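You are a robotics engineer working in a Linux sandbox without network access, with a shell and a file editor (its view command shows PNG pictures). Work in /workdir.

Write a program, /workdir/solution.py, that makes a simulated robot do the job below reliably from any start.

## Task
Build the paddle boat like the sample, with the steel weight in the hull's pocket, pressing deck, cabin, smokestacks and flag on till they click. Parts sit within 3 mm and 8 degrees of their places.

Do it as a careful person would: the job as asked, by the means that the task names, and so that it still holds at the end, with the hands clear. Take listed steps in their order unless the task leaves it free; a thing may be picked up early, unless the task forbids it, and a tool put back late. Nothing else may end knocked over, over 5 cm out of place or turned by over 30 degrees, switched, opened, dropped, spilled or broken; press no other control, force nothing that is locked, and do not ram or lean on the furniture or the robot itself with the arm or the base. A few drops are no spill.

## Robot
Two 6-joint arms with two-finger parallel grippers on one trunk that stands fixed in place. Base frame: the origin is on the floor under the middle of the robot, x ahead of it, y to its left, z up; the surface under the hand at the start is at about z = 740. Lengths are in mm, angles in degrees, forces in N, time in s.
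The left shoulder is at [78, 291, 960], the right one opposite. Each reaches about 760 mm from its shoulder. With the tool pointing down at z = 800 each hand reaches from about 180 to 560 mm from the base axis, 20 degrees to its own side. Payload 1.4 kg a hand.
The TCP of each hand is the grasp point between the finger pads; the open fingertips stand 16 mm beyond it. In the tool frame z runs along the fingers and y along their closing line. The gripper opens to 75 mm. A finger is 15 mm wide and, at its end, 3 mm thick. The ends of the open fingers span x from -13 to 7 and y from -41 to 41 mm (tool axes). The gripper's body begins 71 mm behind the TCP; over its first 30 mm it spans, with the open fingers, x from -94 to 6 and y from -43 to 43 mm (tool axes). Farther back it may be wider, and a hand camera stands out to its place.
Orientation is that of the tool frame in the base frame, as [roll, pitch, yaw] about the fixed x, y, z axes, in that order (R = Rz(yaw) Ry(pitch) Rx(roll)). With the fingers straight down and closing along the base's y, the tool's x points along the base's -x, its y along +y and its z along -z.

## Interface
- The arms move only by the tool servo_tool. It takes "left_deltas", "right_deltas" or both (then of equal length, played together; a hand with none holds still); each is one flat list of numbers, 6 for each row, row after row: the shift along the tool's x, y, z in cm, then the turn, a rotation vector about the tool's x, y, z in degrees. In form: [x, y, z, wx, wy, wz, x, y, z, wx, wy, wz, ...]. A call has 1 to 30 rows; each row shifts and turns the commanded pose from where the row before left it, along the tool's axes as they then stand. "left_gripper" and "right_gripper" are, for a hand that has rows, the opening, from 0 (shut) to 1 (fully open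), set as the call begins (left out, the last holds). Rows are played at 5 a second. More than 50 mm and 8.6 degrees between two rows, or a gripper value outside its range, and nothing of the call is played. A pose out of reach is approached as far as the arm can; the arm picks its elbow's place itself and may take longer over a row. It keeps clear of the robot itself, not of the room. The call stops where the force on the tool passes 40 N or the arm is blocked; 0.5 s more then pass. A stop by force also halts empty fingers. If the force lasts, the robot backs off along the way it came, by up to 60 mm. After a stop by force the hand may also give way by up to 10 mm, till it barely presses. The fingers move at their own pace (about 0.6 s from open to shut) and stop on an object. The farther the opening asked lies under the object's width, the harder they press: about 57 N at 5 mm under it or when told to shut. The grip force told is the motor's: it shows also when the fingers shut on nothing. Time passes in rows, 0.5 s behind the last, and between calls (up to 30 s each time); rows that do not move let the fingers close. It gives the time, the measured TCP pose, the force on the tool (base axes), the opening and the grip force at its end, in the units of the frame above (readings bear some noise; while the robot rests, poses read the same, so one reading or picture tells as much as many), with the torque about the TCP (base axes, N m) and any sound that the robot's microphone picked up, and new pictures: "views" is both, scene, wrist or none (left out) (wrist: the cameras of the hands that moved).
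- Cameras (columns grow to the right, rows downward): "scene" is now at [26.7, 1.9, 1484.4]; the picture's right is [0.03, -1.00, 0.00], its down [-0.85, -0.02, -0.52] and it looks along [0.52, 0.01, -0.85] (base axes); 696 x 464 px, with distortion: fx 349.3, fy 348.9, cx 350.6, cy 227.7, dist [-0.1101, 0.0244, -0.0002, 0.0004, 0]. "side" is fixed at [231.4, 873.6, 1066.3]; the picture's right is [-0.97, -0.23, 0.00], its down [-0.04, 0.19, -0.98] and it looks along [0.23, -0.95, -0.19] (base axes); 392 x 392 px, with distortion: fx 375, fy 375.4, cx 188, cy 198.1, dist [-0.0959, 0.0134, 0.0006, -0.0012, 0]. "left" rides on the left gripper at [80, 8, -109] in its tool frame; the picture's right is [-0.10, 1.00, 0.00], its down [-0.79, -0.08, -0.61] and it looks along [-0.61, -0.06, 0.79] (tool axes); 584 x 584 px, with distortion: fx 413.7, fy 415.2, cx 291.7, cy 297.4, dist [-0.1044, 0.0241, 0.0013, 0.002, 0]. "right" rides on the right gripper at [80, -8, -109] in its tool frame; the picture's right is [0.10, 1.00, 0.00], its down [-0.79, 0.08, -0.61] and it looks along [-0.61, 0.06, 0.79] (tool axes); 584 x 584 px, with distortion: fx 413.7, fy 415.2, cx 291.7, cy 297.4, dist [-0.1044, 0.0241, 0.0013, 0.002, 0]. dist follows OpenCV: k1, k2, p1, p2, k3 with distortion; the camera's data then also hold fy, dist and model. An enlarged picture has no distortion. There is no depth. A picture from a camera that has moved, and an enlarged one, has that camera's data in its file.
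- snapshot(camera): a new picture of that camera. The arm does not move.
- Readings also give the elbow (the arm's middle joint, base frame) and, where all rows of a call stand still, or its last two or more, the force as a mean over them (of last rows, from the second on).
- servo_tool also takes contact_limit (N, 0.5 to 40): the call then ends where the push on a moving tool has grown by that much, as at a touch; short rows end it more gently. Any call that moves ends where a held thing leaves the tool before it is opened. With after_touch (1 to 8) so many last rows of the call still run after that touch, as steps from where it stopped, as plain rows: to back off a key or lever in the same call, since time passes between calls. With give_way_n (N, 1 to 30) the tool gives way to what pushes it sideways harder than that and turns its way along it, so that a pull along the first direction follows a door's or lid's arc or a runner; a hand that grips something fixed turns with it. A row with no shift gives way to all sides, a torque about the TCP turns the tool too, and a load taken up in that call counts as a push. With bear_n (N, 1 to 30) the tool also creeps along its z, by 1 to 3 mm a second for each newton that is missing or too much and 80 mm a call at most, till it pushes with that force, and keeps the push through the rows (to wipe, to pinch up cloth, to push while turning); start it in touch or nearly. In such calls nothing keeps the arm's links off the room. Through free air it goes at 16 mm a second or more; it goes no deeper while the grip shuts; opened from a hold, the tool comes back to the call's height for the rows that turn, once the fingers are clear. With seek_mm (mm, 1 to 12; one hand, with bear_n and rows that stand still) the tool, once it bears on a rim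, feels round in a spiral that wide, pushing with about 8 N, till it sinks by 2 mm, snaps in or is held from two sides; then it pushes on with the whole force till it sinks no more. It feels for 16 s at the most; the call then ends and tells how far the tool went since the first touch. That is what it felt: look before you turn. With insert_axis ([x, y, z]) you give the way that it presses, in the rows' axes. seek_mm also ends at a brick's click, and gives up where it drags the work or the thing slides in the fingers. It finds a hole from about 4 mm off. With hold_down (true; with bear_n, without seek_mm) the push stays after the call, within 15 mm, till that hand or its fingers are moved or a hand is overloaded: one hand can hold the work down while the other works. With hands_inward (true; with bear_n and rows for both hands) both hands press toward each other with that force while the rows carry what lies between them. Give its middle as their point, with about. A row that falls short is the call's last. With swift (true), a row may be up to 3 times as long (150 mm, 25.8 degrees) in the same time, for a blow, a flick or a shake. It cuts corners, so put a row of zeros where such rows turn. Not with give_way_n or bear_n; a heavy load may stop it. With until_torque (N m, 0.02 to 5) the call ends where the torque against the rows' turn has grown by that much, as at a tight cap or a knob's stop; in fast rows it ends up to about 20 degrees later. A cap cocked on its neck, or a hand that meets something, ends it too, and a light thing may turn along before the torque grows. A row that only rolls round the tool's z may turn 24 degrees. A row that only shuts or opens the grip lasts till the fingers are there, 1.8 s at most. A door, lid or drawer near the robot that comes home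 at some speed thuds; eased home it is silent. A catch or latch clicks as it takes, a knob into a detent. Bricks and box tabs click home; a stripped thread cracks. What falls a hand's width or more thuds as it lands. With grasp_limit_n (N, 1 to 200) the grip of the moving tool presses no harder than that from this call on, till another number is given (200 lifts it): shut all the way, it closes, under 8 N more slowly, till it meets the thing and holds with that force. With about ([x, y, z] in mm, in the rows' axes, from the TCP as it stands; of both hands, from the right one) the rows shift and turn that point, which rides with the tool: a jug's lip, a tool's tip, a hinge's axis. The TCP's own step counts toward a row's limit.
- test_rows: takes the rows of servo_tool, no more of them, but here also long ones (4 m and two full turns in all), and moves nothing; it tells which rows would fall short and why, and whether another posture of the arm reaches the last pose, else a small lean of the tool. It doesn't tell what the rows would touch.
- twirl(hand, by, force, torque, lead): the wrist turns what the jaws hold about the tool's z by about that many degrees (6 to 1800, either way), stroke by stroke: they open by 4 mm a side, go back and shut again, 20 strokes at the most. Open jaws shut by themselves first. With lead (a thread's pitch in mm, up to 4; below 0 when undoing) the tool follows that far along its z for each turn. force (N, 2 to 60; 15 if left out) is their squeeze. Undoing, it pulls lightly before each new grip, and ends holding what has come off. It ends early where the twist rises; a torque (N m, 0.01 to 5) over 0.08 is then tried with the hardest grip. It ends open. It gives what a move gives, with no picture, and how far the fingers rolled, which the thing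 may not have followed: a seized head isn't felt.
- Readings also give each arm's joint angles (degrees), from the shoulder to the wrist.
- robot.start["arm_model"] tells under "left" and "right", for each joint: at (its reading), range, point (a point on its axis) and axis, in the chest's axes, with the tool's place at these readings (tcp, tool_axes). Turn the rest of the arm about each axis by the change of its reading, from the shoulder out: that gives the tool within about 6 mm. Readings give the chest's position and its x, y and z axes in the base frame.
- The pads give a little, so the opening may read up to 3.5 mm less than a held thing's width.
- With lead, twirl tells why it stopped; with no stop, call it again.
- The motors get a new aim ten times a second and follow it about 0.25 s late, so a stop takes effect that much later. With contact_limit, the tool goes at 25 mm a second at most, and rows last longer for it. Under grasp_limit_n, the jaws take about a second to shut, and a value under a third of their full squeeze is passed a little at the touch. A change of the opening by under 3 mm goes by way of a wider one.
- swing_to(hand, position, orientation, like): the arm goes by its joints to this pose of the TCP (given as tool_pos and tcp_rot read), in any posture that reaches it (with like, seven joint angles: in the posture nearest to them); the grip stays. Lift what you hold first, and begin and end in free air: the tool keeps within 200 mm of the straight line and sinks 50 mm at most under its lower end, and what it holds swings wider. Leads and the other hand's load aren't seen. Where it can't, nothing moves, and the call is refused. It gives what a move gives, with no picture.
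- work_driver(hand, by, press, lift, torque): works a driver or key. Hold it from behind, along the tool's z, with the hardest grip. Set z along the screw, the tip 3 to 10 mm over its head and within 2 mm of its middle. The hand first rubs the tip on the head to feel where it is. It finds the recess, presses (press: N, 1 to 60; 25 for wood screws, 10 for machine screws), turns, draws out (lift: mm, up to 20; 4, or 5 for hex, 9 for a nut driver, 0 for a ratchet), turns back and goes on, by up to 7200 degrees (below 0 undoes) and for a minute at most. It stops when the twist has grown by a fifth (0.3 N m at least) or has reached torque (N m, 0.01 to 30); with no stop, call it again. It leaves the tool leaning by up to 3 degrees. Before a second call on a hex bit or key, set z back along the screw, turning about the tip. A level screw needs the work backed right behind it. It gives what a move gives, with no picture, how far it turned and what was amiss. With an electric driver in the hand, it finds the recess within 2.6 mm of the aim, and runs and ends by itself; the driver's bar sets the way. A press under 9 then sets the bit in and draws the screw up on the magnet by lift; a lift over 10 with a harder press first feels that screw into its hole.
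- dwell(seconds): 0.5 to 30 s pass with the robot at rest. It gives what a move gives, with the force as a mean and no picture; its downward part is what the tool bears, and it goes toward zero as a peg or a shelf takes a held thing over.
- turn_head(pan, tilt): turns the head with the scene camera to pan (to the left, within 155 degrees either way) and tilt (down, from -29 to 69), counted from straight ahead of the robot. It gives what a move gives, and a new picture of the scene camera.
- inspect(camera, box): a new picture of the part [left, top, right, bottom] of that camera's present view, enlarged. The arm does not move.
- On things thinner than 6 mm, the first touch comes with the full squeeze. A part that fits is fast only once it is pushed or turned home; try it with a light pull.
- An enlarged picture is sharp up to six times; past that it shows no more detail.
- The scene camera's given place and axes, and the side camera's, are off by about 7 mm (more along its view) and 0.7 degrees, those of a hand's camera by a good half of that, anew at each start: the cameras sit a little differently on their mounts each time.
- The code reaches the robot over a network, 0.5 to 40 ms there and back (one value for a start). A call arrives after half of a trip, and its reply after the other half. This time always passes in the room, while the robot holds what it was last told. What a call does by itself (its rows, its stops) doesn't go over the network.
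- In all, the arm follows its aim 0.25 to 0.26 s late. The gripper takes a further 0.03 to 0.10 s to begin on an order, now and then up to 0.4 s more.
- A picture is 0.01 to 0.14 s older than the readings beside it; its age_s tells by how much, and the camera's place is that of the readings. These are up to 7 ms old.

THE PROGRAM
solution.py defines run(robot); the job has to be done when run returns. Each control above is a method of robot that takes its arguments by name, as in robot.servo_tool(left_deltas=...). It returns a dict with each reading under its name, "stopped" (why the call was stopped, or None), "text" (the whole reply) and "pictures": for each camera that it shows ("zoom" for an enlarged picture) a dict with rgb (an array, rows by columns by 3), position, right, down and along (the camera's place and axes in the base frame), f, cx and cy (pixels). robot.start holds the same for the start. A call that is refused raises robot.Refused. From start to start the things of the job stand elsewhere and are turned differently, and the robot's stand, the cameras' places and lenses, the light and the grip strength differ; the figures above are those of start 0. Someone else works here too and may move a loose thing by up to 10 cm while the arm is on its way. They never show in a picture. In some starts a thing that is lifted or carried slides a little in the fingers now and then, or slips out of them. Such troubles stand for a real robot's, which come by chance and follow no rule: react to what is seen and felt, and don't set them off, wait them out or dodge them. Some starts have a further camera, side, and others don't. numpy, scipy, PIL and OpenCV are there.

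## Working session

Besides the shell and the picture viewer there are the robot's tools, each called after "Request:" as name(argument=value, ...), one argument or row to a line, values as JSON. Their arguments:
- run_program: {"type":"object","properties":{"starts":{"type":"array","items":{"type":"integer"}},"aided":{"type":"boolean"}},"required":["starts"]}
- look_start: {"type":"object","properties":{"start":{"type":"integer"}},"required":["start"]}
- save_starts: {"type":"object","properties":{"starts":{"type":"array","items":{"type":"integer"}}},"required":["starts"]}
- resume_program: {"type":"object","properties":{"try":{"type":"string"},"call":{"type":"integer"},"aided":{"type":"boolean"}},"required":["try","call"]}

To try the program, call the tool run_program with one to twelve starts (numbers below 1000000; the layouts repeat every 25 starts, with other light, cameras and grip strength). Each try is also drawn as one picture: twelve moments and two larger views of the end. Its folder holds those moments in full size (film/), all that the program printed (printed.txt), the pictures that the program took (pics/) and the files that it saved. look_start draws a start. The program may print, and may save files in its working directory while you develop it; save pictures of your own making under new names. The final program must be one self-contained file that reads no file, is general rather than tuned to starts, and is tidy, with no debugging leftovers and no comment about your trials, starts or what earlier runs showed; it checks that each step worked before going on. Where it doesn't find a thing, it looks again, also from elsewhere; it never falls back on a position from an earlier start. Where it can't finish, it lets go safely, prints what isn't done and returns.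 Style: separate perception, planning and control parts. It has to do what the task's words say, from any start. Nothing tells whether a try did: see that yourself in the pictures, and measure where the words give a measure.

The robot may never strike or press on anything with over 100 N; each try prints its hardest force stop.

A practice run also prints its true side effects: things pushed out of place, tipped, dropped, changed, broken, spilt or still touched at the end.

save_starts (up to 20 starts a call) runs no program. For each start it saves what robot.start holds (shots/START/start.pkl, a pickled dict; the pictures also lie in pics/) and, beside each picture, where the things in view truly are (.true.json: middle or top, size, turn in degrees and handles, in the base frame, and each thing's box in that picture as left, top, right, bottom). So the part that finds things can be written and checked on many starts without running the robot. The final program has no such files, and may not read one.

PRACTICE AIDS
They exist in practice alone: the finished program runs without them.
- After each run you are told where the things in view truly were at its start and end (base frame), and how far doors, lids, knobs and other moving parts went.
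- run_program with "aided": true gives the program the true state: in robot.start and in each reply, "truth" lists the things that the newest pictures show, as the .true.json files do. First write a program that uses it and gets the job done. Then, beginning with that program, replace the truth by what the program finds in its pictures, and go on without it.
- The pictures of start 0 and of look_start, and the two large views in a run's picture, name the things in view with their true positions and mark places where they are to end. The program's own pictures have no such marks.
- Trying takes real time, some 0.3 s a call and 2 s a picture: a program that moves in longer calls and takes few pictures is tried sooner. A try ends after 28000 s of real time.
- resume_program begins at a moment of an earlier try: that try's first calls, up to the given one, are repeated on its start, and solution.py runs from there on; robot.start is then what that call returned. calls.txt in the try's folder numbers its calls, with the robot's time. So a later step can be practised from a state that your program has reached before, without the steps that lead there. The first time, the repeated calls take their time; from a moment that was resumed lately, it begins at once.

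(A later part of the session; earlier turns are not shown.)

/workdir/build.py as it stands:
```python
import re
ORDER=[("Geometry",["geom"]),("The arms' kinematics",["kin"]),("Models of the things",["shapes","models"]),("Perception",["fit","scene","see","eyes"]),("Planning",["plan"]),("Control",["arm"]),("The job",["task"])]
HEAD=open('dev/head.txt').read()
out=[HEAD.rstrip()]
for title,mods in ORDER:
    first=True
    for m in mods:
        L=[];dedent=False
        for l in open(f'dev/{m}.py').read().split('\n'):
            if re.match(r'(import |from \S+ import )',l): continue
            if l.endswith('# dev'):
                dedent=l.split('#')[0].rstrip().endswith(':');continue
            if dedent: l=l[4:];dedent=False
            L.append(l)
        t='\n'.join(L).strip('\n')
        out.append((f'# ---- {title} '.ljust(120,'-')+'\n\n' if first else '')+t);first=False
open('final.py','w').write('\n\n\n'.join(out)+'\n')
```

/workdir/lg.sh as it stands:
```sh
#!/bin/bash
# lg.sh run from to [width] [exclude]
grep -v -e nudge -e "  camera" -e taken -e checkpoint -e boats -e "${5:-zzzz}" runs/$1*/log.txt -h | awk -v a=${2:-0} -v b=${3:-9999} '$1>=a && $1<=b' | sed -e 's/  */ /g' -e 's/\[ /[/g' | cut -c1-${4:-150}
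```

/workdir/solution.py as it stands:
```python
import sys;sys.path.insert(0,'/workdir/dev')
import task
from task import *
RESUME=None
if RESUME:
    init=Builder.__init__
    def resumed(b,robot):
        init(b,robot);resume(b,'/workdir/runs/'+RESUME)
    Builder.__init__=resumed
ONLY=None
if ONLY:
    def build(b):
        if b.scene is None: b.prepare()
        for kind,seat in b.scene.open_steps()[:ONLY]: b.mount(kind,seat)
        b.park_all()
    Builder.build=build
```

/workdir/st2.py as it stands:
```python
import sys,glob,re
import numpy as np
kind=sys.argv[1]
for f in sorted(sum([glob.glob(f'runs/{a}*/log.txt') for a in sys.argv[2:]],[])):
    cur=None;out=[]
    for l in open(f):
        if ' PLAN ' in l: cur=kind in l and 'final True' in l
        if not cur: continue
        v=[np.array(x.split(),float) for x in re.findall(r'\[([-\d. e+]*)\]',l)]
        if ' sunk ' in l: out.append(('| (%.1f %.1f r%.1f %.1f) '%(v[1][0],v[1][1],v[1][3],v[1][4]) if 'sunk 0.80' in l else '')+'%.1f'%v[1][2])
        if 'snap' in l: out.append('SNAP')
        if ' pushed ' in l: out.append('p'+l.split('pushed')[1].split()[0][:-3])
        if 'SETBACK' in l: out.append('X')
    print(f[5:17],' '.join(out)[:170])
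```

Request:
run_program(
  starts=[223,224,225,226,227,228,229,230,231,232,233,234],
)

```text
start 223: the program ran to its end; ended at 447 s after 310 calls; force stops 0; side effects: none; picture: runs/036_start223/film.png
truly, at the start (base frame, mm): steel weight middle [433.0, 204.0, 757.0], turned -135.0 degrees; paddle wheel axle middle [535.0, 376.0, 770.0], turned -10.0 degrees; orange life ring middle [392.0, 25.0, 757.0], turned 98.0 degrees; white deck middle [603.0, 67.0, 762.0], turned 57.0 degrees; yellow cabin middle [609.0, 311.0, 764.0], turned 159.0 degrees; red smokestack middle [358.0, 128.0, 765.0], turned -35.0 degrees; red smokestack middle [397.0, -84.0, 765.0], turned 110.0 degrees; green flag middle [324.0, -187.0, 763.0], turned 141.0 degrees; red pennant middle [370.0, 495.0, 782.0], turned -90.0 degrees; blue hull middle [475.0, 56.0, 766.0], turned -90.0 degrees; boat work board middle [467.0, 50.0, 750.0], turned -90.0 degrees; yellow hopper middle [440.0, 498.0, 773.0], turned -90.0 degrees; red pennant middle [370.0, 558.0, 782.0], turned -90.0 degrees; sample boat middle [545.0, -193.0, 793.0], turned -90.0 degrees; sample mill middle [543.0, 539.0, 878.0], turned -90.0 degrees; green sieve middle [432.0, 593.0, 760.0], turned -90.0 degrees
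truly, at the end (base frame, mm): steel weight middle [474.0, 75.0, 761.0], turned 90.0 degrees; paddle wheel axle middle [474.0, 75.0, 772.0], turned -90.0 degrees; orange life ring middle [473.0, 115.0, 788.0], turned 72.0 degrees; white deck middle [475.0, 56.0, 788.0], turned -90.0 degrees; yellow cabin middle [475.0, 63.0, 799.0], turned 90.0 degrees; red smokestack middle [475.0, 78.0, 821.0], turned -37.0 degrees; red smokestack middle [474.0, 48.0, 821.0], turned 92.0 degrees; green flag middle [474.0, 4.0, 807.0], turned -90.0 degrees
Setback: stopped in row 8 (left hand): the held thing left the tool; the commanded pose is now the measured one.
Setback: stopped in row 15 (left hand): the held thing left the tool; the commanded pose is now the measured one.
The boat is built.

start 224: the program ran to its end; ended at 398 s after 276 calls; force stops 0; side effects: none; picture: runs/036_start224/film.png
truly, at the start (base frame, mm): steel weight middle [626.0, 250.0, 757.0], turned 160.0 degrees; paddle wheel axle middle [484.0, 268.0, 770.0], turned -98.0 degrees; orange life ring middle [382.0, -166.0, 752.0], turned -154.0 degrees; white deck middle [642.0, 132.0, 764.0], turned 109.0 degrees; yellow cabin middle [615.0, 332.0, 768.0], turned 57.0 degrees; red smokestack middle [455.0, 116.0, 765.0], turned -4.0 degrees; red smokestack middle [406.0, -227.0, 765.0], turned -37.0 degrees; green flag middle [437.0, -134.0, 775.0], turned -67.0 degrees; red pennant middle [420.0, 495.0, 782.0], turned -90.0 degrees; red pennant middle [420.0, 558.0, 782.0], turned -90.0 degrees; yellow hopper middle [490.0, 498.0, 773.0], turned -90.0 degrees; purple pail middle [422.0, 632.0, 766.0], turned -90.0 degrees; green sieve middle [482.0, 593.0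, 760.0], turned -90.0 degrees; white catch pan middle [430.0, 705.0, 760.0], turned -2.0 degrees; sample mill middle [593.0, 539.0, 878.0], turned -90.0 degrees; boat work board middle [518.0, 50.0, 750.0], turned -90.0 degrees
truly, at the end (base frame, mm): steel weight middle [524.0, 75.0, 761.0], turned 90.0 degrees; paddle wheel axle middle [526.0, 75.0, 772.0], turned -90.0 degrees; orange life ring middle [525.0, 114.0, 788.0], turned -36.0 degrees; white deck middle [525.0, 56.0, 788.0], turned -90.0 degrees; yellow cabin middle [525.0, 63.0, 799.0], turned 90.0 degrees; red smokestack middle [525.0, 78.0, 821.0], turned -2.0 degrees; red smokestack middle [525.0, 48.0, 821.0], turned 11.0 degrees; green flag middle [525.0, 4.0, 807.0], turned -89.0 degrees
The boat is built.

start 225: the program ran to its end; ended at 359 s after 280 calls; force stops 0; side effects: none; picture: runs/036_start225/film.png
truly, at the start (base frame, mm): steel weight middle [358.0, 34.0, 757.0], turned -34.0 degrees; paddle wheel axle middle [408.0, 253.0, 770.0], turned 130.0 degrees; orange life ring middle [375.0, 105.0, 757.0], turned -118.0 degrees; white deck middle [591.0, 246.0, 764.0], turned -102.0 degrees; yellow cabin middle [465.0, 232.0, 768.0], turned -85.0 degrees; red smokestack middle [342.0, -89.0, 765.0], turned 144.0 degrees; red smokestack middle [466.0, -278.0, 765.0], turned -60.0 degrees; green flag middle [392.0, -266.0, 775.0], turned 78.0 degrees; red pennant middle [370.0, 495.0, 782.0], turned -90.0 degrees; red pennant middle [370.0, 558.0, 782.0], turned -90.0 degrees; yellow hopper middle [440.0, 498.0, 773.0], turned -90.0 degrees; purple pail middle [372.0, 632.0, 766.0], turned -90.0 degrees; green sieve middle [432.0, 593.0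, 760.0], turned -90.0 degrees; sample boat middle [545.0, -193.0, 793.0], turned -90.0 degrees; boat work board middle [468.0, 50.0, 750.0], turned -90.0 degrees; blue hull middle [475.0, 56.0, 766.0], turned -90.0 degrees
truly, at the end (base frame, mm): steel weight middle [474.0, 77.0, 761.0], turned -91.0 degrees; paddle wheel axle middle [475.0, 76.0, 772.0], turned 90.0 degrees; orange life ring middle [474.0, 116.0, 788.0], turned -145.0 degrees; white deck middle [474.0, 57.0, 788.0], turned -90.0 degrees; yellow cabin middle [475.0, 64.0, 799.0], turned -90.0 degrees; red smokestack middle [475.0, 79.0, 821.0], turned 173.0 degrees; red smokestack middle [474.0, 49.0, 821.0], turned -5.0 degrees; green flag middle [474.0, 5.0, 807.0], turned -90.0 degrees; red pennant middle [370.0, 495.0, 782.0], turned -90.0 degrees
Setback: the smokestack is not where it was.
The boat is built.

start 226: the program ran to its end; ended at 374 s after 267 calls; force stops 0; side effects: none; picture: runs/036_start226/film.png
truly, at the start (base frame, mm): steel weight middle [377.0, 96.0, 753.0], turned 144.0 degrees; paddle wheel axle middle [674.0, -35.0, 758.0], turned -7.0 degrees; orange life ring middle [459.0, -395.0, 757.0], turned 172.0 degrees; white deck middle [595.0, 136.0, 764.0], turned -93.0 degrees; yellow cabin middle [669.0, 171.0, 756.0], turned -80.0 degrees; red smokestack middle [419.0, -117.0, 765.0], turned 36.0 degrees; red smokestack middle [422.0, -294.0, 765.0], turned -95.0 degrees; green flag middle [365.0, -217.0, 763.0], turned -41.0 degrees; red pennant middle [420.0, 408.0, 782.0], turned -90.0 degrees; red pennant middle [420.0, 345.0, 782.0], turned -90.0 degrees; purple pail middle [422.0, 482.0, 766.0], turned -90.0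 degrees; yellow hopper middle [490.0, 348.0, 773.0], turned -90.0 degrees; green sieve middle [482.0, 443.0, 760.0], turned -90.0 degrees; white catch pan middle [430.0, 555.0, 760.0], turned -2.0 degrees; sample mill middle [593.0, 389.0, 878.0], turned -90.0 degrees; teal mill foot middle [515.0, 579.0, 767.0], turned -90.0 degrees
truly, at the end (base frame, mm): steel weight middle [524.0, -75.0, 761.0], turned 90.0 degrees; paddle wheel axle middle [524.0, -74.0, 772.0], turned -90.0 degrees; orange life ring middle [524.0, -36.0, 788.0], turned -112.0 degrees; white deck middle [524.0, -94.0, 788.0], turned -90.0 degrees; yellow cabin middle [524.0, -87.0, 799.0], turned -90.0 degrees; red smokestack middle [525.0, -72.0, 821.0], turned 35.0 degrees; red smokestack middle [524.0, -102.0, 821.0], turned -35.0 degrees; green flag middle [524.0, -146.0, 807.0], turned -89.0 degrees; red pennant middle [420.0, 345.0, 782.0], turned -90.0 degrees; red pennant middle [420.0, 408.0, 782.0], turned -90.0 degrees; yellow hopper middle [490.0, 348.0, 773.0], turned -90.0 degrees; sample mill middle [593.0, 389.0, 878.0], turned -90.0 degrees
The boat is built.

start 227: the program ran to its end; ended at 565 s after 443 calls; force stops 0; side effects: none; picture: runs/036_start227/film.png
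truly, at the start (base frame, mm): steel weight middle [599.0, -260.0, 753.0], turned 109.0 degrees; paddle wheel axle middle [568.0, 59.0, 765.0], turned -157.0 degrees; orange life ring middle [281.0, -250.0, 757.0], turned 170.0 degrees; white deck middle [599.0, -169.0, 764.0], turned -41.0 degrees; yellow cabin middle [475.0, -351.0, 768.0], turned 30.0 degrees; red smokestack middle [353.0, -228.0, 765.0], turned 155.0 degrees; red smokestack middle [181.0, -471.0, 765.0], turned 65.0 degrees; green flag middle [409.0, -368.0, 775.0], turned 148.0 degrees; blue hull middle [411.0, -261.0, 766.0], turned -135.0 degrees; boat work board middle [401.0, -260.0, 750.0], turned -135.0 degrees; sample boat middle [284.0, -487.0, 793.0], turned -135.0 degrees
truly, at the end (base frame, mm): steel weight middle [425.0, -247.0, 761.0], turned -136.0 degrees; paddle wheel axle middle [426.0, -248.0, 772.0], turned 44.0 degrees; orange life ring middle [454.0, -219.0, 788.0], turned 140.0 degrees; white deck middle [412.0, -260.0, 788.0], turned -135.0 degrees; yellow cabin middle [417.0, -255.0, 799.0], turned 44.0 degrees; red smokestack middle [427.0, -245.0, 821.0], turned 111.0 degrees; red smokestack middle [406.0, -266.0, 821.0], turned 109.0 degrees; green flag middle [375.0, -297.0, 807.0], turned -135.0 degrees; sample boat middle [284.0, -487.0, 793.0], turned -135.0 degrees; blue hull middle [412.0, -260.0, 766.0], turned -135.0 degrees
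Setback: the steel weight does not go down.
The boat is built.

start 228: the program ran to its end; ended at 393 s after 284 calls; force stops 0; side effects: none; picture: runs/036_start228/film.png
truly, at the start (base frame, mm): steel weight middle [354.0, -148.0, 757.0], turned 38.0 degrees; paddle wheel axle middle [449.0, 219.0, 770.0], turned 89.0 degrees; orange life ring middle [321.0, -305.0, 745.0], turned -32.0 degrees; white deck middle [603.0, 6.0, 762.0], turned 77.0 degrees; yellow cabin middle [349.0, 226.0, 768.0], turned 169.0 degrees; red smokestack middle [473.0, 27.0, 765.0], turned 60.0 degrees; red smokestack middle [422.0, -450.0, 765.0], turned -42.0 degrees; green flag middle [389.0, -238.0, 775.0], turned -7.0 degrees; blue hull middle [475.0, -94.0, 766.0], turned -90.0 degrees; boat work board middle [467.0, -100.0, 750.0], turned -90.0 degrees; sample boat middle [545.0, -343.0, 793.0], turned -90.0 degrees; red pennant middle [370.0, 345.0, 782.0], turned -90.0 degrees; yellow hopper middle [440.0, 348.0, 773.0], turned -90.0 degrees; red pennant middle [370.0, 408.0, 782.0], turned -90.0 degrees
truly, at the end (base frame, mm): steel weight middle [474.0, -73.0, 761.0], turned 90.0 degrees; paddle wheel axle middle [476.0, -74.0, 772.0], turned 90.0 degrees; orange life ring middle [476.0, -34.0, 788.0], turned 16.0 degrees; white deck middle [474.0, -93.0, 788.0], turned -90.0 degrees; yellow cabin middle [474.0, -86.0, 799.0], turned 90.0 degrees; red smokestack middle [474.0, -71.0, 821.0], turned 46.0 degrees; red smokestack middle [474.0, -101.0, 821.0], turned 42.0 degrees; green flag middle [475.0, -145.0, 807.0], turned -89.0 degrees; red pennant middle [370.0, 345.0, 782.0], turned -90.0 degrees; sample mill middle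 [543.0, 389.0, 878.0], turned -90.0 degrees; red pennant middle [370.0, 408.0, 782.0], turned -90.0 degrees; yellow hopper middle [440.0, 348.0, 773.0], turned -90.0 degrees; purple pail middle [372.0, 482.0, 766.0], turned -90.0 degrees
The boat is built.

start 229: the program ran to its end; ended at 443 s after 290 calls; force stops 0; side effects: none; picture: runs/036_start229/film.png
truly, at the start (base frame, mm): steel weight middle [464.0, 35.0, 757.0], turned -87.0 degrees; paddle wheel axle middle [481.0, 318.0, 770.0], turned -140.0 degrees; orange life ring middle [648.0, 38.0, 757.0], turned -43.0 degrees; white deck middle [678.0, 233.0, 764.0], turned 105.0 degrees; yellow cabin middle [451.0, 214.0, 768.0], turned 41.0 degrees; red smokestack middle [448.0, -216.0, 765.0], turned 132.0 degrees; red smokestack middle [514.0, -267.0, 765.0], turned -155.0 degrees; green flag middle [496.0, -204.0, 775.0], turned -48.0 degrees; red pennant middle [470.0, 495.0, 782.0], turned -90.0 degrees; red pennant middle [470.0, 558.0, 782.0], turned -90.0 degrees; purple pail middle [472.0, 632.0, 766.0], turned -90.0 degrees; yellow hopper middle [540.0, 498.0, 773.0], turned -90.0 degrees; green sieve middle [532.0, 593.0, 760.0], turned -90.0 degrees; white catch pan middle [480.0, 705.0, 760.0], turned -2.0 degrees; sample boat middle [645.0, -193.0, 793.0], turned -90.0 degrees; boat work board middle [568.0, 50.0, 750.0], turned -90.0 degrees
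truly, at the end (base frame, mm): steel weight middle [574.0, 77.0, 761.0], turned -90.0 degrees; paddle wheel axle middle [574.0, 75.0, 772.0], turned -90.0 degrees; orange life ring middle [574.0, 115.0, 788.0], turned -86.0 degrees; white deck middle [574.0, 57.0, 788.0], turned -90.0 degrees; yellow cabin middle [574.0, 64.0, 799.0], turned 90.0 degrees; red smokestack middle [574.0, 79.0, 821.0], turned 159.0 degrees; red smokestack middle [574.0, 49.0, 821.0], turned -111.0 degrees; green flag middle [574.0, 5.0, 807.0], turned -89.0 degrees
Setback: the life ring is not where it was.
The boat is built.

start 230: the program ran to its end; ended at 423 s after 283 calls; force stops 0; side effects: none; picture: runs/036_start230/film.png
truly, at the start (base frame, mm): steel weight middle [383.0, 78.0, 757.0], turned -111.0 degrees; paddle wheel axle middle [455.0, 319.0, 769.0], turned -118.0 degrees; orange life ring middle [344.0, -87.0, 757.0], turned 146.0 degrees; white deck middle [551.0, 151.0, 764.0], turned 108.0 degrees; yellow cabin middle [571.0, -1.0, 768.0], turned -4.0 degrees; red smokestack middle [373.0, 17.0, 765.0], turned 120.0 degrees; red smokestack middle [456.0, -311.0, 765.0], turned 64.0 degrees; green flag middle [334.0, -210.0, 775.0], turned -174.0 degrees; blue hull middle [475.0, -44.0, 766.0], turned -90.0 degrees; sample boat middle [545.0, -293.0, 793.0], turned -90.0 degrees; boat work board middle [468.0, -50.0, 750.0], turned -90.0 degrees; red pennant middle [370.0, 395.0, 782.0], turned -90.0 degrees; yellow hopper middle [440.0, 398.0, 773.0], turned -90.0 degrees; red pennant middle [370.0, 458.0, 782.0], turned -90.0 degrees; sample mill middle [543.0, 439.0, 878.0], turned -90.0 degrees
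truly, at the end (base frame, mm): steel weight middle [475.0, -23.0, 761.0], turned -90.0 degrees; paddle wheel axle middle [474.0, -24.0, 772.0], turned -91.0 degrees; orange life ring middle [475.0, 16.0, 788.0], turned 158.0 degrees; white deck middle [475.0, -43.0, 788.0], turned -91.0 degrees; yellow cabin middle [475.0, -36.0, 799.0], turned -91.0 degrees; red smokestack middle [475.0, -21.0, 821.0], turned 105.0 degrees; red smokestack middle [475.0, -51.0, 821.0], turned 124.0 degrees; green flag middle [474.0, -95.0, 807.0], turned -91.0 degrees; red pennant middle [370.0, 395.0, 782.0], turned -90.0 degrees; yellow hopper middle [440.0, 398.0, 773.0], turned -90.0 degrees; sample mill middle [543.0, 439.0, 878.0], turned -90.0 degrees; red pennant middle [370.0, 458.0, 782.0], turned -90.0 degrees
The boat is built.

start 231: the program ran to its end; ended at 329 s after 221 calls; force stops 0; side effects: none; picture: runs/036_start231/film.png
truly, at the start (base frame, mm): steel weight middle [384.0, 196.0, 757.0], turned -21.0 degrees; paddle wheel axle middle [309.0, 313.0, 770.0], turned -17.0 degrees; orange life ring middle [335.0, -225.0, 757.0], turned 157.0 degrees; white deck middle [495.0, 236.0, 764.0], turned -93.0 degrees; yellow cabin middle [506.0, 55.0, 768.0], turned 102.0 degrees; red smokestack middle [505.0, 129.0, 765.0], turned 134.0 degrees; red smokestack middle [265.0, 162.0, 753.0], turned 35.0 degrees; green flag middle [321.0, -337.0, 775.0], turned -147.0 degrees; blue hull middle [425.0, 6.0, 766.0], turned -90.0 degrees; boat work board middle [418.0, 0.0, 750.0], turned -90.0 degrees; red pennant middle [320.0, 508.0, 782.0], turned -90.0 degrees; red pennant middle [320.0, 445.0, 782.0], turned -90.0 degrees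; purple pail middle [322.0, 582.0, 766.0], turned -90.0 degrees; yellow hopper middle [390.0, 448.0, 773.0], turned -90.0 degrees; sample boat middle [495.0, -243.0, 793.0], turned -90.0 degrees; green sieve middle [382.0, 543.0, 760.0], turned -90.0 degrees
truly, at the end (base frame, mm): steel weight middle [424.0, 25.0, 761.0], turned -90.0 degrees; paddle wheel axle middle [425.0, 25.0, 772.0], turned -90.0 degrees; orange life ring middle [424.0, 65.0, 788.0], turned -161.0 degrees; white deck middle [424.0, 6.0, 788.0], turned -90.0 degrees; yellow cabin middle [424.0, 13.0, 799.0], turned 90.0 degrees; red smokestack middle [424.0, 28.0, 821.0], turned 123.0 degrees; red smokestack middle [424.0, -2.0, 821.0], turned 35.0 degrees; green flag middle [424.0, -46.0, 807.0], turned -90.0 degrees; sample mill middle [493.0, 489.0, 878.0], turned -90.0 degrees; red pennant middle [320.0, 445.0, 782.0], turned -90.0 degrees; yellow hopper middle [390.0, 448.0, 773.0], turned -90.0 degrees; sample boat middle [495.0, -243.0, 793.0], turned -90.0 degrees
The boat is built.

start 232: the program ran to its end; ended at 318 s after 220 calls; force stops 0; side effects: none; picture: runs/036_start232/film.png
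truly, at the start (base frame, mm): steel weight middle [364.0, -68.0, 745.0], turned -71.0 degrees; paddle wheel axle middle [482.0, 217.0, 771.0], turned 47.0 degrees; orange life ring middle [435.0, -164.0, 757.0], turned 68.0 degrees; white deck middle [595.0, 136.0, 764.0], turned -93.0 degrees; yellow cabin middle [503.0, 51.0, 768.0], turned -49.0 degrees; red smokestack middle [413.0, -359.0, 765.0], turned -163.0 degrees; red smokestack middle [431.0, 42.0, 765.0], turned -122.0 degrees; green flag middle [396.0, -245.0, 775.0], turned 103.0 degrees; blue hull middle [525.0, -94.0, 766.0], turned -90.0 degrees; boat work board middle [518.0, -100.0, 750.0], turned -90.0 degrees; sample boat middle [595.0, -343.0, 793.0], turned -90.0 degrees; red pennant middle [420.0, 345.0, 782.0], turned -90.0 degrees; yellow hopper middle [490.0, 348.0, 773.0], turned -90.0 degrees; red pennant middle [420.0, 408.0, 782.0], turned -90.0 degrees
truly, at the end (base frame, mm): steel weight middle [524.0, -76.0, 761.0], turned 90.0 degrees; paddle wheel axle middle [524.0, -75.0, 772.0], turned 90.0 degrees; orange life ring middle [523.0, -35.0, 788.0], turned 87.0 degrees; white deck middle [525.0, -94.0, 788.0], turned -90.0 degrees; yellow cabin middle [525.0, -87.0, 799.0], turned -89.0 degrees; red smokestack middle [525.0, -102.0, 821.0], turned -85.0 degrees; red smokestack middle [524.0, -72.0, 821.0], turned -138.0 degrees; green flag middle [525.0, -146.0, 807.0], turned -89.0 degrees; red pennant middle [420.0, 345.0, 782.0], turned -90.0 degrees; red pennant middle [420.0, 408.0, 782.0], turned -90.0 degrees; yellow hopper middle [490.0, 348.0, 773.0], turned -90.0 degrees
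The boat is built.

start 233: the program ran to its end; ended at 368 s after 262 calls; force stops 0; side effects: none; picture: runs/036_start233/film.png
truly, at the start (base frame, mm): steel weight middle [460.0, 27.0, 757.0], turned -175.0 degrees; paddle wheel axle middle [421.0, 378.0, 770.0], turned -69.0 degrees; orange life ring middle [610.0, 56.0, 757.0], turned 174.0 degrees; white deck middle [457.0, 247.0, 764.0], turned -116.0 degrees; yellow cabin middle [598.0, 153.0, 768.0], turned 80.0 degrees; red smokestack middle [510.0, -206.0, 765.0], turned -130.0 degrees; red smokestack middle [473.0, -52.0, 765.0], turned -45.0 degrees; green flag middle [432.0, -281.0, 775.0], turned -167.0 degrees; blue hull middle [525.0, 56.0, 766.0], turned -90.0 degrees; boat work board middle [518.0, 50.0, 750.0], turned -90.0 degrees; sample boat middle [595.0, -193.0, 793.0], turned -90.0 degrees; red pennant middle [420.0, 495.0, 782.0], turned -90.0 degrees
truly, at the end (base frame, mm): steel weight middle [524.0, 75.0, 761.0], turned -90.0 degrees; paddle wheel axle middle [524.0, 75.0, 772.0], turned -90.0 degrees; orange life ring middle [524.0, 116.0, 788.0], turned -157.0 degrees; white deck middle [524.0, 56.0, 788.0], turned -90.0 degrees; yellow cabin middle [524.0, 63.0, 799.0], turned 90.0 degrees; red smokestack middle [524.0, 48.0, 821.0], turned -86.0 degrees; red smokestack middle [524.0, 78.0, 821.0], turned -42.0 degrees; green flag middle [524.0, 5.0, 807.0], turned -88.0 degrees
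Setback: the steel weight is not where it was.
The boat is built.

start 234: the program ran to its end; ended at 368 s after 252 calls; force stops 0; side effects: none; picture: runs/036_start234/film.png
truly, at the start (base frame, mm): steel weight middle [594.0, -15.0, 757.0], turned -51.0 degrees; paddle wheel axle middle [511.0, 351.0, 770.0], turned 87.0 degrees; orange life ring middle [353.0, -262.0, 757.0], turned 28.0 degrees; white deck middle [577.0, 227.0, 764.0], turned -118.0 degrees; yellow cabin middle [371.0, 343.0, 768.0], turned 76.0 degrees; red smokestack middle [458.0, 201.0, 765.0], turned -56.0 degrees; red smokestack middle [353.0, 35.0, 765.0], turned 66.0 degrees; green flag middle [439.0, -220.0, 775.0], turned -7.0 degrees; blue hull middle [475.0, 6.0, 766.0], turned -90.0 degrees; boat work board middle [468.0, 0.0, 750.0], turned -90.0 degrees; sample boat middle [545.0, -243.0, 793.0], turned -90.0 degrees; red pennant middle [370.0, 445.0, 782.0], turned -90.0 degrees; yellow hopper middle [440.0, 448.0, 773.0], turned -90.0 degrees; red pennant middle [370.0, 508.0, 782.0], turned -90.0 degrees
truly, at the end (base frame, mm): steel weight middle [474.0, 26.0, 761.0], turned -90.0 degrees; paddle wheel axle middle [475.0, 25.0, 772.0], turned 90.0 degrees; orange life ring middle [474.0, 65.0, 788.0], turned 62.0 degrees; white deck middle [474.0, 6.0, 788.0], turned -90.0 degrees; yellow cabin middle [474.0, 13.0, 799.0], turned -90.0 degrees; red smokestack middle [474.0, -2.0, 821.0], turned -100.0 degrees; red smokestack middle [474.0, 28.0, 821.0], turned 80.0 degrees; green flag middle [475.0, -46.0, 807.0], turned -89.0 degrees; red pennant middle [370.0, 445.0, 782.0], turned -90.0 degrees; yellow hopper middle [440.0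, 448.0, 773.0], turned -90.0 degrees
The boat is built.
```

```bash
cd /workdir; python build.py; cp final.py solution.py; cp final.py /tmp/final_v1.py; for r in runs/036*; do echo "== ${r:5} snaps $(grep -c snap $r/log.txt) pops $(grep -c pop $r/log.txt) $(grep -h -e REVIEW $r/log.txt | sed -e 's/.*\[/[/' -e 's/  */ /g' | tr '\n' ' ')"; grep -h -e SETBACK -e LOST $r/log.txt | sed -e 's/  */ /g' -e 's/\[ /[/g' | cut -c1-110; done; python st2.py weight 036;python st2.py flag 036; ./lg.sh 036_start227 28 260 120 "route\|placed\|settle\|sight\|lined" | head -50
```

```text
== 036_start223 snaps 5 pops 0 [-0.4 -1.3 -0. ] [-0.2 -1.1 -0. ] 
 36 71 SETBACK Setback('stopped in row 8 (left hand): the held thing left the tool; the commanded pose is now 
 36 71 LOST [-140. -46.9 76.4 1. ]
 86 148 SETBACK Setback('stopped in row 15 (left hand): the held thing left the tool; the commanded pose is no
 86 148 LOST [-250.6 18.8 46.6 1. ]
== 036_start224 snaps 5 pops 0 [ 0.1 0. -0. ] [ 1.1 0.1 -0. ] 
== 036_start225 snaps 5 pops 0 [ 0.1 -0.7 -0. ] [-0. -0.6 -0. ] 
216 282 SETBACK Setback('the smokestack is not where it was') 
== 036_start226 snaps 5 pops 0 [-0.5 -1.4 -0.1] [ 1. -0.2 -0. ] 
== 036_start227 snaps 5 pops 0 [ 0.3 0.8 -0. ] [-0.2 0.4 0. ] 
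 80 132 SETBACK Setback('the steel weight does not go down') 
== 036_start228 snaps 5 pops 0 [ 0.2 1.1 -0. ] [0.1 1.2 0. ] 
== 036_start229 snaps 5 pops 0 [ 0.3 -0.6 -0. ] [ 0.6 0.2 -0. ] 
139 232 SETBACK Setback('the life ring is not where it was') 
== 036_start230 snaps 5 pops 0 [-0.4 -2.7 -0.1] [ 0.4 -0.5 -0. ] [ 0.1 -1.8 -0.1] [ 0.4 -0.1 -0. ] 
== 036_start231 snaps 5 pops 0 [ 0.3 -0.3 -0. ] [-0.1 -0.5 -0. ] 
== 036_start232 snaps 5 pops 0 [ 0.2 -1.7 -0.1] [ 0.2 -1.3 -0. ] 
== 036_start233 snaps 5 pops 0 [-0. -0.6 -0. ] [-0.3 -0.2 -0. ] 
 34 66 SETBACK Setback('the steel weight is not where it was') 
== 036_start234 snaps 5 pops 0 [-0.3 -0.4 -0. ] [-0.3 -0.1 -0. ] 
036_start223 X | (1.2 -0.4 r0.5 0.3) 0.2
036_start224 | (0.6 -0.7 r0.2 0.4) 0.0
036_start225 | (1.5 -0.5 r0.6 -0.2) -0.0
036_start226 | (-1.3 -0.7 r0.2 0.1) 0.1
036_start227 | (0.9 -0.3 r0.8 -1.5) 1.9 X | (-1.3 0.7 r-0.3 -0.2) 0.0
036_start228 | (-1.5 -0.1 r0.2 -0.7) 0.1
036_start229 | (-6.0 -1.8 r-0.6 0.3) 3.8 | (0.5 1.4 r0.4 0.2) 0.1
036_start230 | (-1.5 -0.4 r0.7 0.0) -0.0
036_start231 | (1.4 -0.6 r0.6 -0.1) -0.2
036_start232 | (1.3 -0.7 r-0.1 0.6) 0.9
036_start233 X | (-1.7 -0.4 r-0.4 -1.0) -0.3
036_start234 | (1.5 -0.7 r0.5 0.3) -0.0
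036_start223 | (-0.8 -0.1 r-0.7 -0.4) 3.2 SNAP
036_start224 | (0.1 -0.5 r-0.6 -0.1) 6.7 SNAP
036_start225 | (0.8 -0.8 r-0.2 -0.2) 8.4 3.0 SNAP
036_start226 | (0.8 -1.5 r-0.2 -0.2) 7.7 SNAP
036_start227 | (-0.2 -0.8 r-0.6 -1.0) 6.6 2.2 SNAP p3
036_start228 | (-0.6 -0.4 r-0.9 0.3) 6.0 0.2 p3 SNAP p5
036_start229 | (0.3 -1.6 r-0.3 0.2) 8.5 2.4 SNAP p3
036_start230 | (-0.2 -0.5 r-0.5 -0.4) 5.5 SNAP
036_start231 | (-0.3 -0.3 r-0.9 -0.8) 5.7 SNAP
036_start232 | (0.3 -0.7 r-0.5 -0.3) 5.6 SNAP
036_start233 | (0.1 0.1 r0.2 -0.6) 7.4 1.8 SNAP
036_start234 | (0.8 -2.0 r-0.5 -0.5) 6.5 6.4 6.4 | (1.3 0.0 r-0.3 -0.1) 6.9 -0.0 SNAP
 38 70 gripped 17.20 18
 45 84 PLAN steel weight right 0.48 final True w 18 42.00 34.00 [-85.6 -94. 5.7] tilt [0.3 0. ]
 52 98 gripped 17.10 18
 62 109 felt -0.16 [3.8 3.2 4. -0. -0.9 0.1] [-2.2 -0.3 3.8]
 73 126 sunk 0.80 [-1 -1] [0.9 -0.3 1.9 0.8 -1.5 0.2] [2.7 0.8 2.9]
 75 127 lowered [0.9 -0.3 2.4 0.5 -0.5 0.2] [3.7 1. 0.7]
 77 129 lowered [0.9 -0.3 2.4 0.4 -0.6 0.2] [-0.6 0. 2.4]
 79 130 lowered [1. -0.3 2.4 0.4 -0.7 0.2] [-2.6 0.4 5.1]
 80 132 SETBACK Setback('the steel weight does not go down') 
 87 144 PLAN steel weight right 1.50 final True w 18 42.00 34.00 [-30.9 -95.2 4.9] tilt [0.2 0. ]
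 93 151 gripped 17.10 18
102 162 felt -0.31 [3.4 3.9 4. -0. -0.8 0.2] [-0.9 -0.3 4.6]
111 178 sunk 0.80 [-1 1] [-1.3 0.7 0. -0.3 -0.2 0. ] [1.3 0.4 1.5]
113 179 lowered [-0.7 0.3 0.1 -0.1 0. -0.2] [6.6 1.4 -2. ]
117 182 RESULT steel weight [0.2 0.2 0. ] 0.54 clicked False
117 182 PLAN paddle wheel axle right 2.52 final True w 6 22.00 30.00 [-333.6 -115.2 13.8] tilt [35.3 5. ]
125 194 gripped 4.80 6
135 210 sunk 0.80 [0. 0.] [0.4 -0.3 21.7 -0.4 -1.2 0.1] [-1.1 -0.3 1.3]
137 213 lowered [0.4 -0.7 -0.3 -0.1 -0.1 0.1] [1.6 0.4 3.5]
141 216 RESULT paddle wheel axle [0.6 -0.6 -0.4] 0.17 clicked False
141 216 PLAN deck right 2.56 final True w 44 68.00 68.00 [-197.8 68.4 11.7] tilt [24.4 25. ]
148 229 gripped 43.10 44
220 297 sunk 0.80 [0. 0.] [-2.1 3.4 5. 0.1 -0.8 -0.3] [-4.3 -2.5 4.3]
```

```bash
cd /workdir; ./lg.sh 036_start227 148 300 120 "route" | head -70; grep -h "RESULT paddle" runs/036*/log.txt | sed -e 's/  */ /g' | cut -c1-80
```

```text
148 229 gripped 43.10 44
151 236 placed 0.72 False [0.4 -0.2 -0.2 0. 0.1 0.1]
151 236 sight deck 0.93 [-0.2 0.2 0.2 1.9 0.3 0.9] [92.8 77.4]
162 247 settle 10 [0.2 -0. -0.3 0.6 1.3 0. ]
163 247 placed 0.78 False [-0.1 -0.1 0.2 -0. -0. -0.1]
163 247 sight deck 0.93 [0. -0.1 -0. -0.3 -0. -0. ] [93. 84.9]
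163 247 lined 9.12 [0.1 -0.1 -0.1 0.9 1.4 -0. ]
173 256 settle 10 [0.6 -0.3 -0. 0.8 1.2 0.2]
174 256 placed 0.77 False [0.1 0. 0. 0. -0. 0. ]
174 256 sight deck 0.92 [0. -0. 0. -0.1 -0. -0. ] [91.8 83.6]
174 256 lined 9.06 [0.6 -0.2 -0.1 0.9 1.2 0.2]
184 266 settle 10 [2.2 -1.3 -0.3 0.7 0.8 0.2]
185 266 placed 0.74 False [0.3 0.2 -0.1 -0. 0. 0. ]
185 266 sight deck 0.92 [-0. -0. 0. 0. -0. -0.1] [91.5 79.7]
185 266 lined 9.64 [2.4 -1.3 -0.6 0.6 0.8 0.2]
195 275 settle 10 [-0.2 0.3 0.5 1. 1.4 0. ]
196 275 placed 0.78 False [-0.1 -0.2 -0.3 0. -0. -0. ]
196 275 sight deck 0.92 [0. -0. -0. -0. -0. -0.] [91.8 83.7]
196 275 lined 8.38 [-0.4 0.7 0.6 1. 1.5 0. ]
206 285 settle 10 [-0.4 0.6 -0. 1. 1.4 0. ]
207 285 placed 0.77 False [0. -0.1 -0.1 0. 0. -0. ]
207 285 sight deck 0.93 [0. -0. 0. -0. -0. -0.] [92.7 83.5]
207 285 lined 8.95 [-0.3 0.8 0.1 1. 1.4 0.1]
217 294 settle 10 [0.7 -0.3 0.1 0.7 1.1 0.1]
218 294 placed 0.79 False [0.1 0.2 0.2 -0. 0. 0. ]
218 294 sight deck 0.90 [-0. -0. -0. -0. -0. -0.] [89.8 85.3]
218 294 lined 8.99 [0.9 -0.5 0. 0.7 1.1 0.1]
220 297 placed 0.79 False [-0.1 -0.1 0.4 -0. -0. 0.1]
220 297 sight deck 0.89 [-0. -0. 0. 0. 0. -0.] [88.7 85.8]
220 297 sunk 0.80 [0. 0.] [-2.1 3.4 5. 0.1 -0.8 -0.3] [-4.3 -2.5 4.3]
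231 308 settle 10 [0. -0. 0.1 1. 1.4 0.3]
232 308 placed 0.75 False [-0.1 0.2 -0.3 0. -0. -0. ]
232 308 sight deck 0.92 [-0. -0. -0. 0. 0. -0.] [91.5 81.1]
232 308 lined 9.19 [-0.2 0.2 -0.2 1. 1.5 0.3]
242 317 settle 10 [0.1 -0.2 -0.3 0.9 1.4 0.1]
243 317 placed 0.75 False [-0.1 -0.3 0. 0. -0. -0. ]
243 317 sight deck 0.92 [0. 0. -0. 0. -0. -0.] [91.9 81.3]
243 317 lined 8.98 [0.1 -0.1 0. 0.9 1.4 0.1]
253 326 settle 10 [0.2 -0.1 0.1 0.9 1.4 0.1]
254 326 placed 0.75 False [0. -0. -0.2 0. 0. -0. ]
254 326 sight deck 0.90 [-0. 0. -0. -0. -0. -0.] [90.1 81. ]
254 326 lined 8.93 [0.2 0.1 0.1 0.9 1.4 0.1]
264 336 settle 10 [-0. 0.4 0.2 0.9 1.4 0.1]
265 336 placed 0.76 False [0.3 0.2 -0. -0. 0. 0. ]
265 336 sight deck 0.91 [-0. 0. -0. 0. -0. -0.] [91.3 82.4]
265 336 lined 8.94 [0.3 0.3 0.1 0.9 1.4 0.1]
275 346 settle 10 [0.5 -0.1 0.7 0.6 1.4 0. ]
276 346 placed 0.76 False [-0.2 -0.1 0.1 0. -0.1 0. ]
276 346 sight deck 0.90 [0. 0. -0. 0. -0. -0.] [90.5 81.9]
276 346 lined 8.10 [0.2 -0.2 0.9 0.6 1.4 0.1]
286 355 settle 10 [0.2 -0.1 -0.6 0.6 1.4 0.2]
287 355 placed 0.75 False [0. 0.1 -0. -0. 0. -0.1]
287 355 sight deck 0.89 [-0. 0. -0. 0. 0. -0.] [89.1 81.3]
287 355 lined 9.69 [0.3 -0.1 -0.7 0.6 1.4 0.1]
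289 357 placed 0.68 False [0.1 -0.1 0.2 0. 0. 0. ]
289 357 sight deck 0.91 [0. 0. 0. 0. -0. -0.1] [90.6 74.9]
289 357 sunk 0.80 [0. 0.] [-0.2 0.1 2.5 -0.6 -1.5 -0.2] [-3.7 -1.6 2.8]
290 359 lowered [0.2 -0.2 -1.1 -0.2 0. 0.2] [2.5 1.5 0. ]
291 360 pushed 3.00 [0.3 -0.1 -1. -0.2 -0. 0.1] [2.9 0.3 2.7]
292 361 >> heard: snap
292 361 pushed 5.00 [0.2 0.3 -0.4 -0.1 -0.1 0.1] [1.4 0.5 3.3]
294 362 placed 0.82 False [-0.2 -0.6 0.5 -0. -0. -0.1]
294 362 sight deck 0.88 [-0. 0. 0. -0.1 -0. -0. ] [88.5 90.1]
296 365 PLAN life ring right 0.64 final True w 28 52.00 52.00 [83.9 -99.2 5. ] tilt [0. 0.]
298 371 placed 0.00 False [0. 0. 0. 0. 0. 0.]
298 371 sight life ring 0.95 [1. -1.6 -0.2 -0.1 -0.2 5. ] [93.6]
300 373 placed 0.00 False [0. -0.1 0.1 0. 0. 0. ]
300 373 sight life ring 0.95 [0.1 -0.1 -0.1 -0.1 -0.1 3.2] [93.5]
115 187 RESULT paddle wheel axle [-0.4 -0.6 -0.4] 0.11 clicked False
 84 132 RESULT paddle wheel axle [ 0.4 0.5 -0.3] 0.28 clicked False
 78 124 RESULT paddle wheel axle [ 0.4 0.3 -0.3] 0.33 clicked False
 87 131 RESULT paddle wheel axle [-0.3 -0.4 -0.4] 0.03 clicked False
141 216 RESULT paddle wheel axle [ 0.6 -0.6 -0.4] 0.17 clicked False
 84 127 RESULT paddle wheel axle [ 1. 0.1 -0.1] 0.19 clicked False
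 94 152 RESULT paddle wheel axle [ 1. 0.1 -0.4] 0.05 clicked False
 84 131 RESULT paddle wheel axle [-0.6 0.1 -0.3] 0.20 clicked False
275 415 RESULT paddle wheel axle [ 0.4 -1.1 -0.9] 0.52 clicked False
 81 128 RESULT paddle wheel axle [ 0.3 0.4 -0.4] 0.23 clicked False
 80 128 RESULT paddle wheel axle [ 0.4 -1.3 -0.3] 0.26 clicked False
 95 148 RESULT paddle wheel axle [ 0.4 -0.2 -0.3] 0.12 clicked False
 97 154 RESULT paddle wheel axle [-0.4 -1.6 -0.3] 0.28 clicked False
```

```bash
cd /workdir; ls; wc -l dev/*.py final.py; cat build.py; cat dev_solution.py
```

```text
all_truth.txt
bench.py
build.py
cal.pkl
dev
dev_solution.py
ed.py
exp_pop.py
final.py
fing.pkl
lg.sh
mont.py
ov.py
pics
runs
shots
solution.py
st1.py
st2.py
st3.py
st4.py
st5.py
st6.py
start0
t1.py
t10.py
t11.py
t12.py
t13.py
t14.py
t15.py
t16.py
t17.py
t18.py
t19.py
t2.py
t20.py
t21.py
t22.py
t23.py
t24.py
t25.py
t26.py
t27.py
t3.py
t4.py
t5.py
t6.py
t7.py
t8.py
t9.py
tv.py
v
   254 dev/arm.py
    61 dev/devlog.py
    52 dev/explore.py
   273 dev/eyes.py
   253 dev/fit.py
    88 dev/geom.py
   169 dev/kin.py
    21 dev/kin0.py
   261 dev/models.py
   442 dev/plan.py
    85 dev/pm.py
   163 dev/scene.py
   264 dev/see.py
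   175 dev/shapes.py
   395 dev/task.py
    59 dev/tools0.py
    18 dev/truth.py
  2706 final.py
  5739 total
import re
ORDER=[("Geometry",["geom"]),("The arms' kinematics",["kin"]),("Models of the things",["shapes","models"]),("Perception",["fit","scene","see","eyes"]),("Planning",["plan"]),("Control",["arm"]),("The job",["task"])]
HEAD=open('dev/head.txt').read()
out=[HEAD.rstrip()]
for title,mods in ORDER:
    first=True
    for m in mods:
        L=[];dedent=False
        for l in open(f'dev/{m}.py').read().split('\n'):
            if re.match(r'(import |from \S+ import )',l): continue
            if l.endswith('# dev'):
                dedent=l.split('#')[0].rstrip().endswith(':');continue
            if dedent: l=l[4:];dedent=False
            L.append(l)
        t='\n'.join(L).strip('\n')
        out.append((f'# ---- {title} '.ljust(120,'-')+'\n\n' if first else '')+t);first=False
open('final.py','w').write('\n\n\n'.join(out)+'\n')
import sys;sys.path.insert(0,'/workdir/dev')
import task
from task import *
RESUME=None
if RESUME:
    init=Builder.__init__
    def resumed(b,robot):
        init(b,robot);resume(b,'/workdir/runs/'+RESUME)
    Builder.__init__=resumed
ONLY=None
if ONLY:
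    def build(b):
        if b.scene is None: b.prepare()
        for kind,seat in b.scene.open_steps()[:ONLY]: b.mount(kind,seat)
        b.park_all()
    Builder.build=build
```

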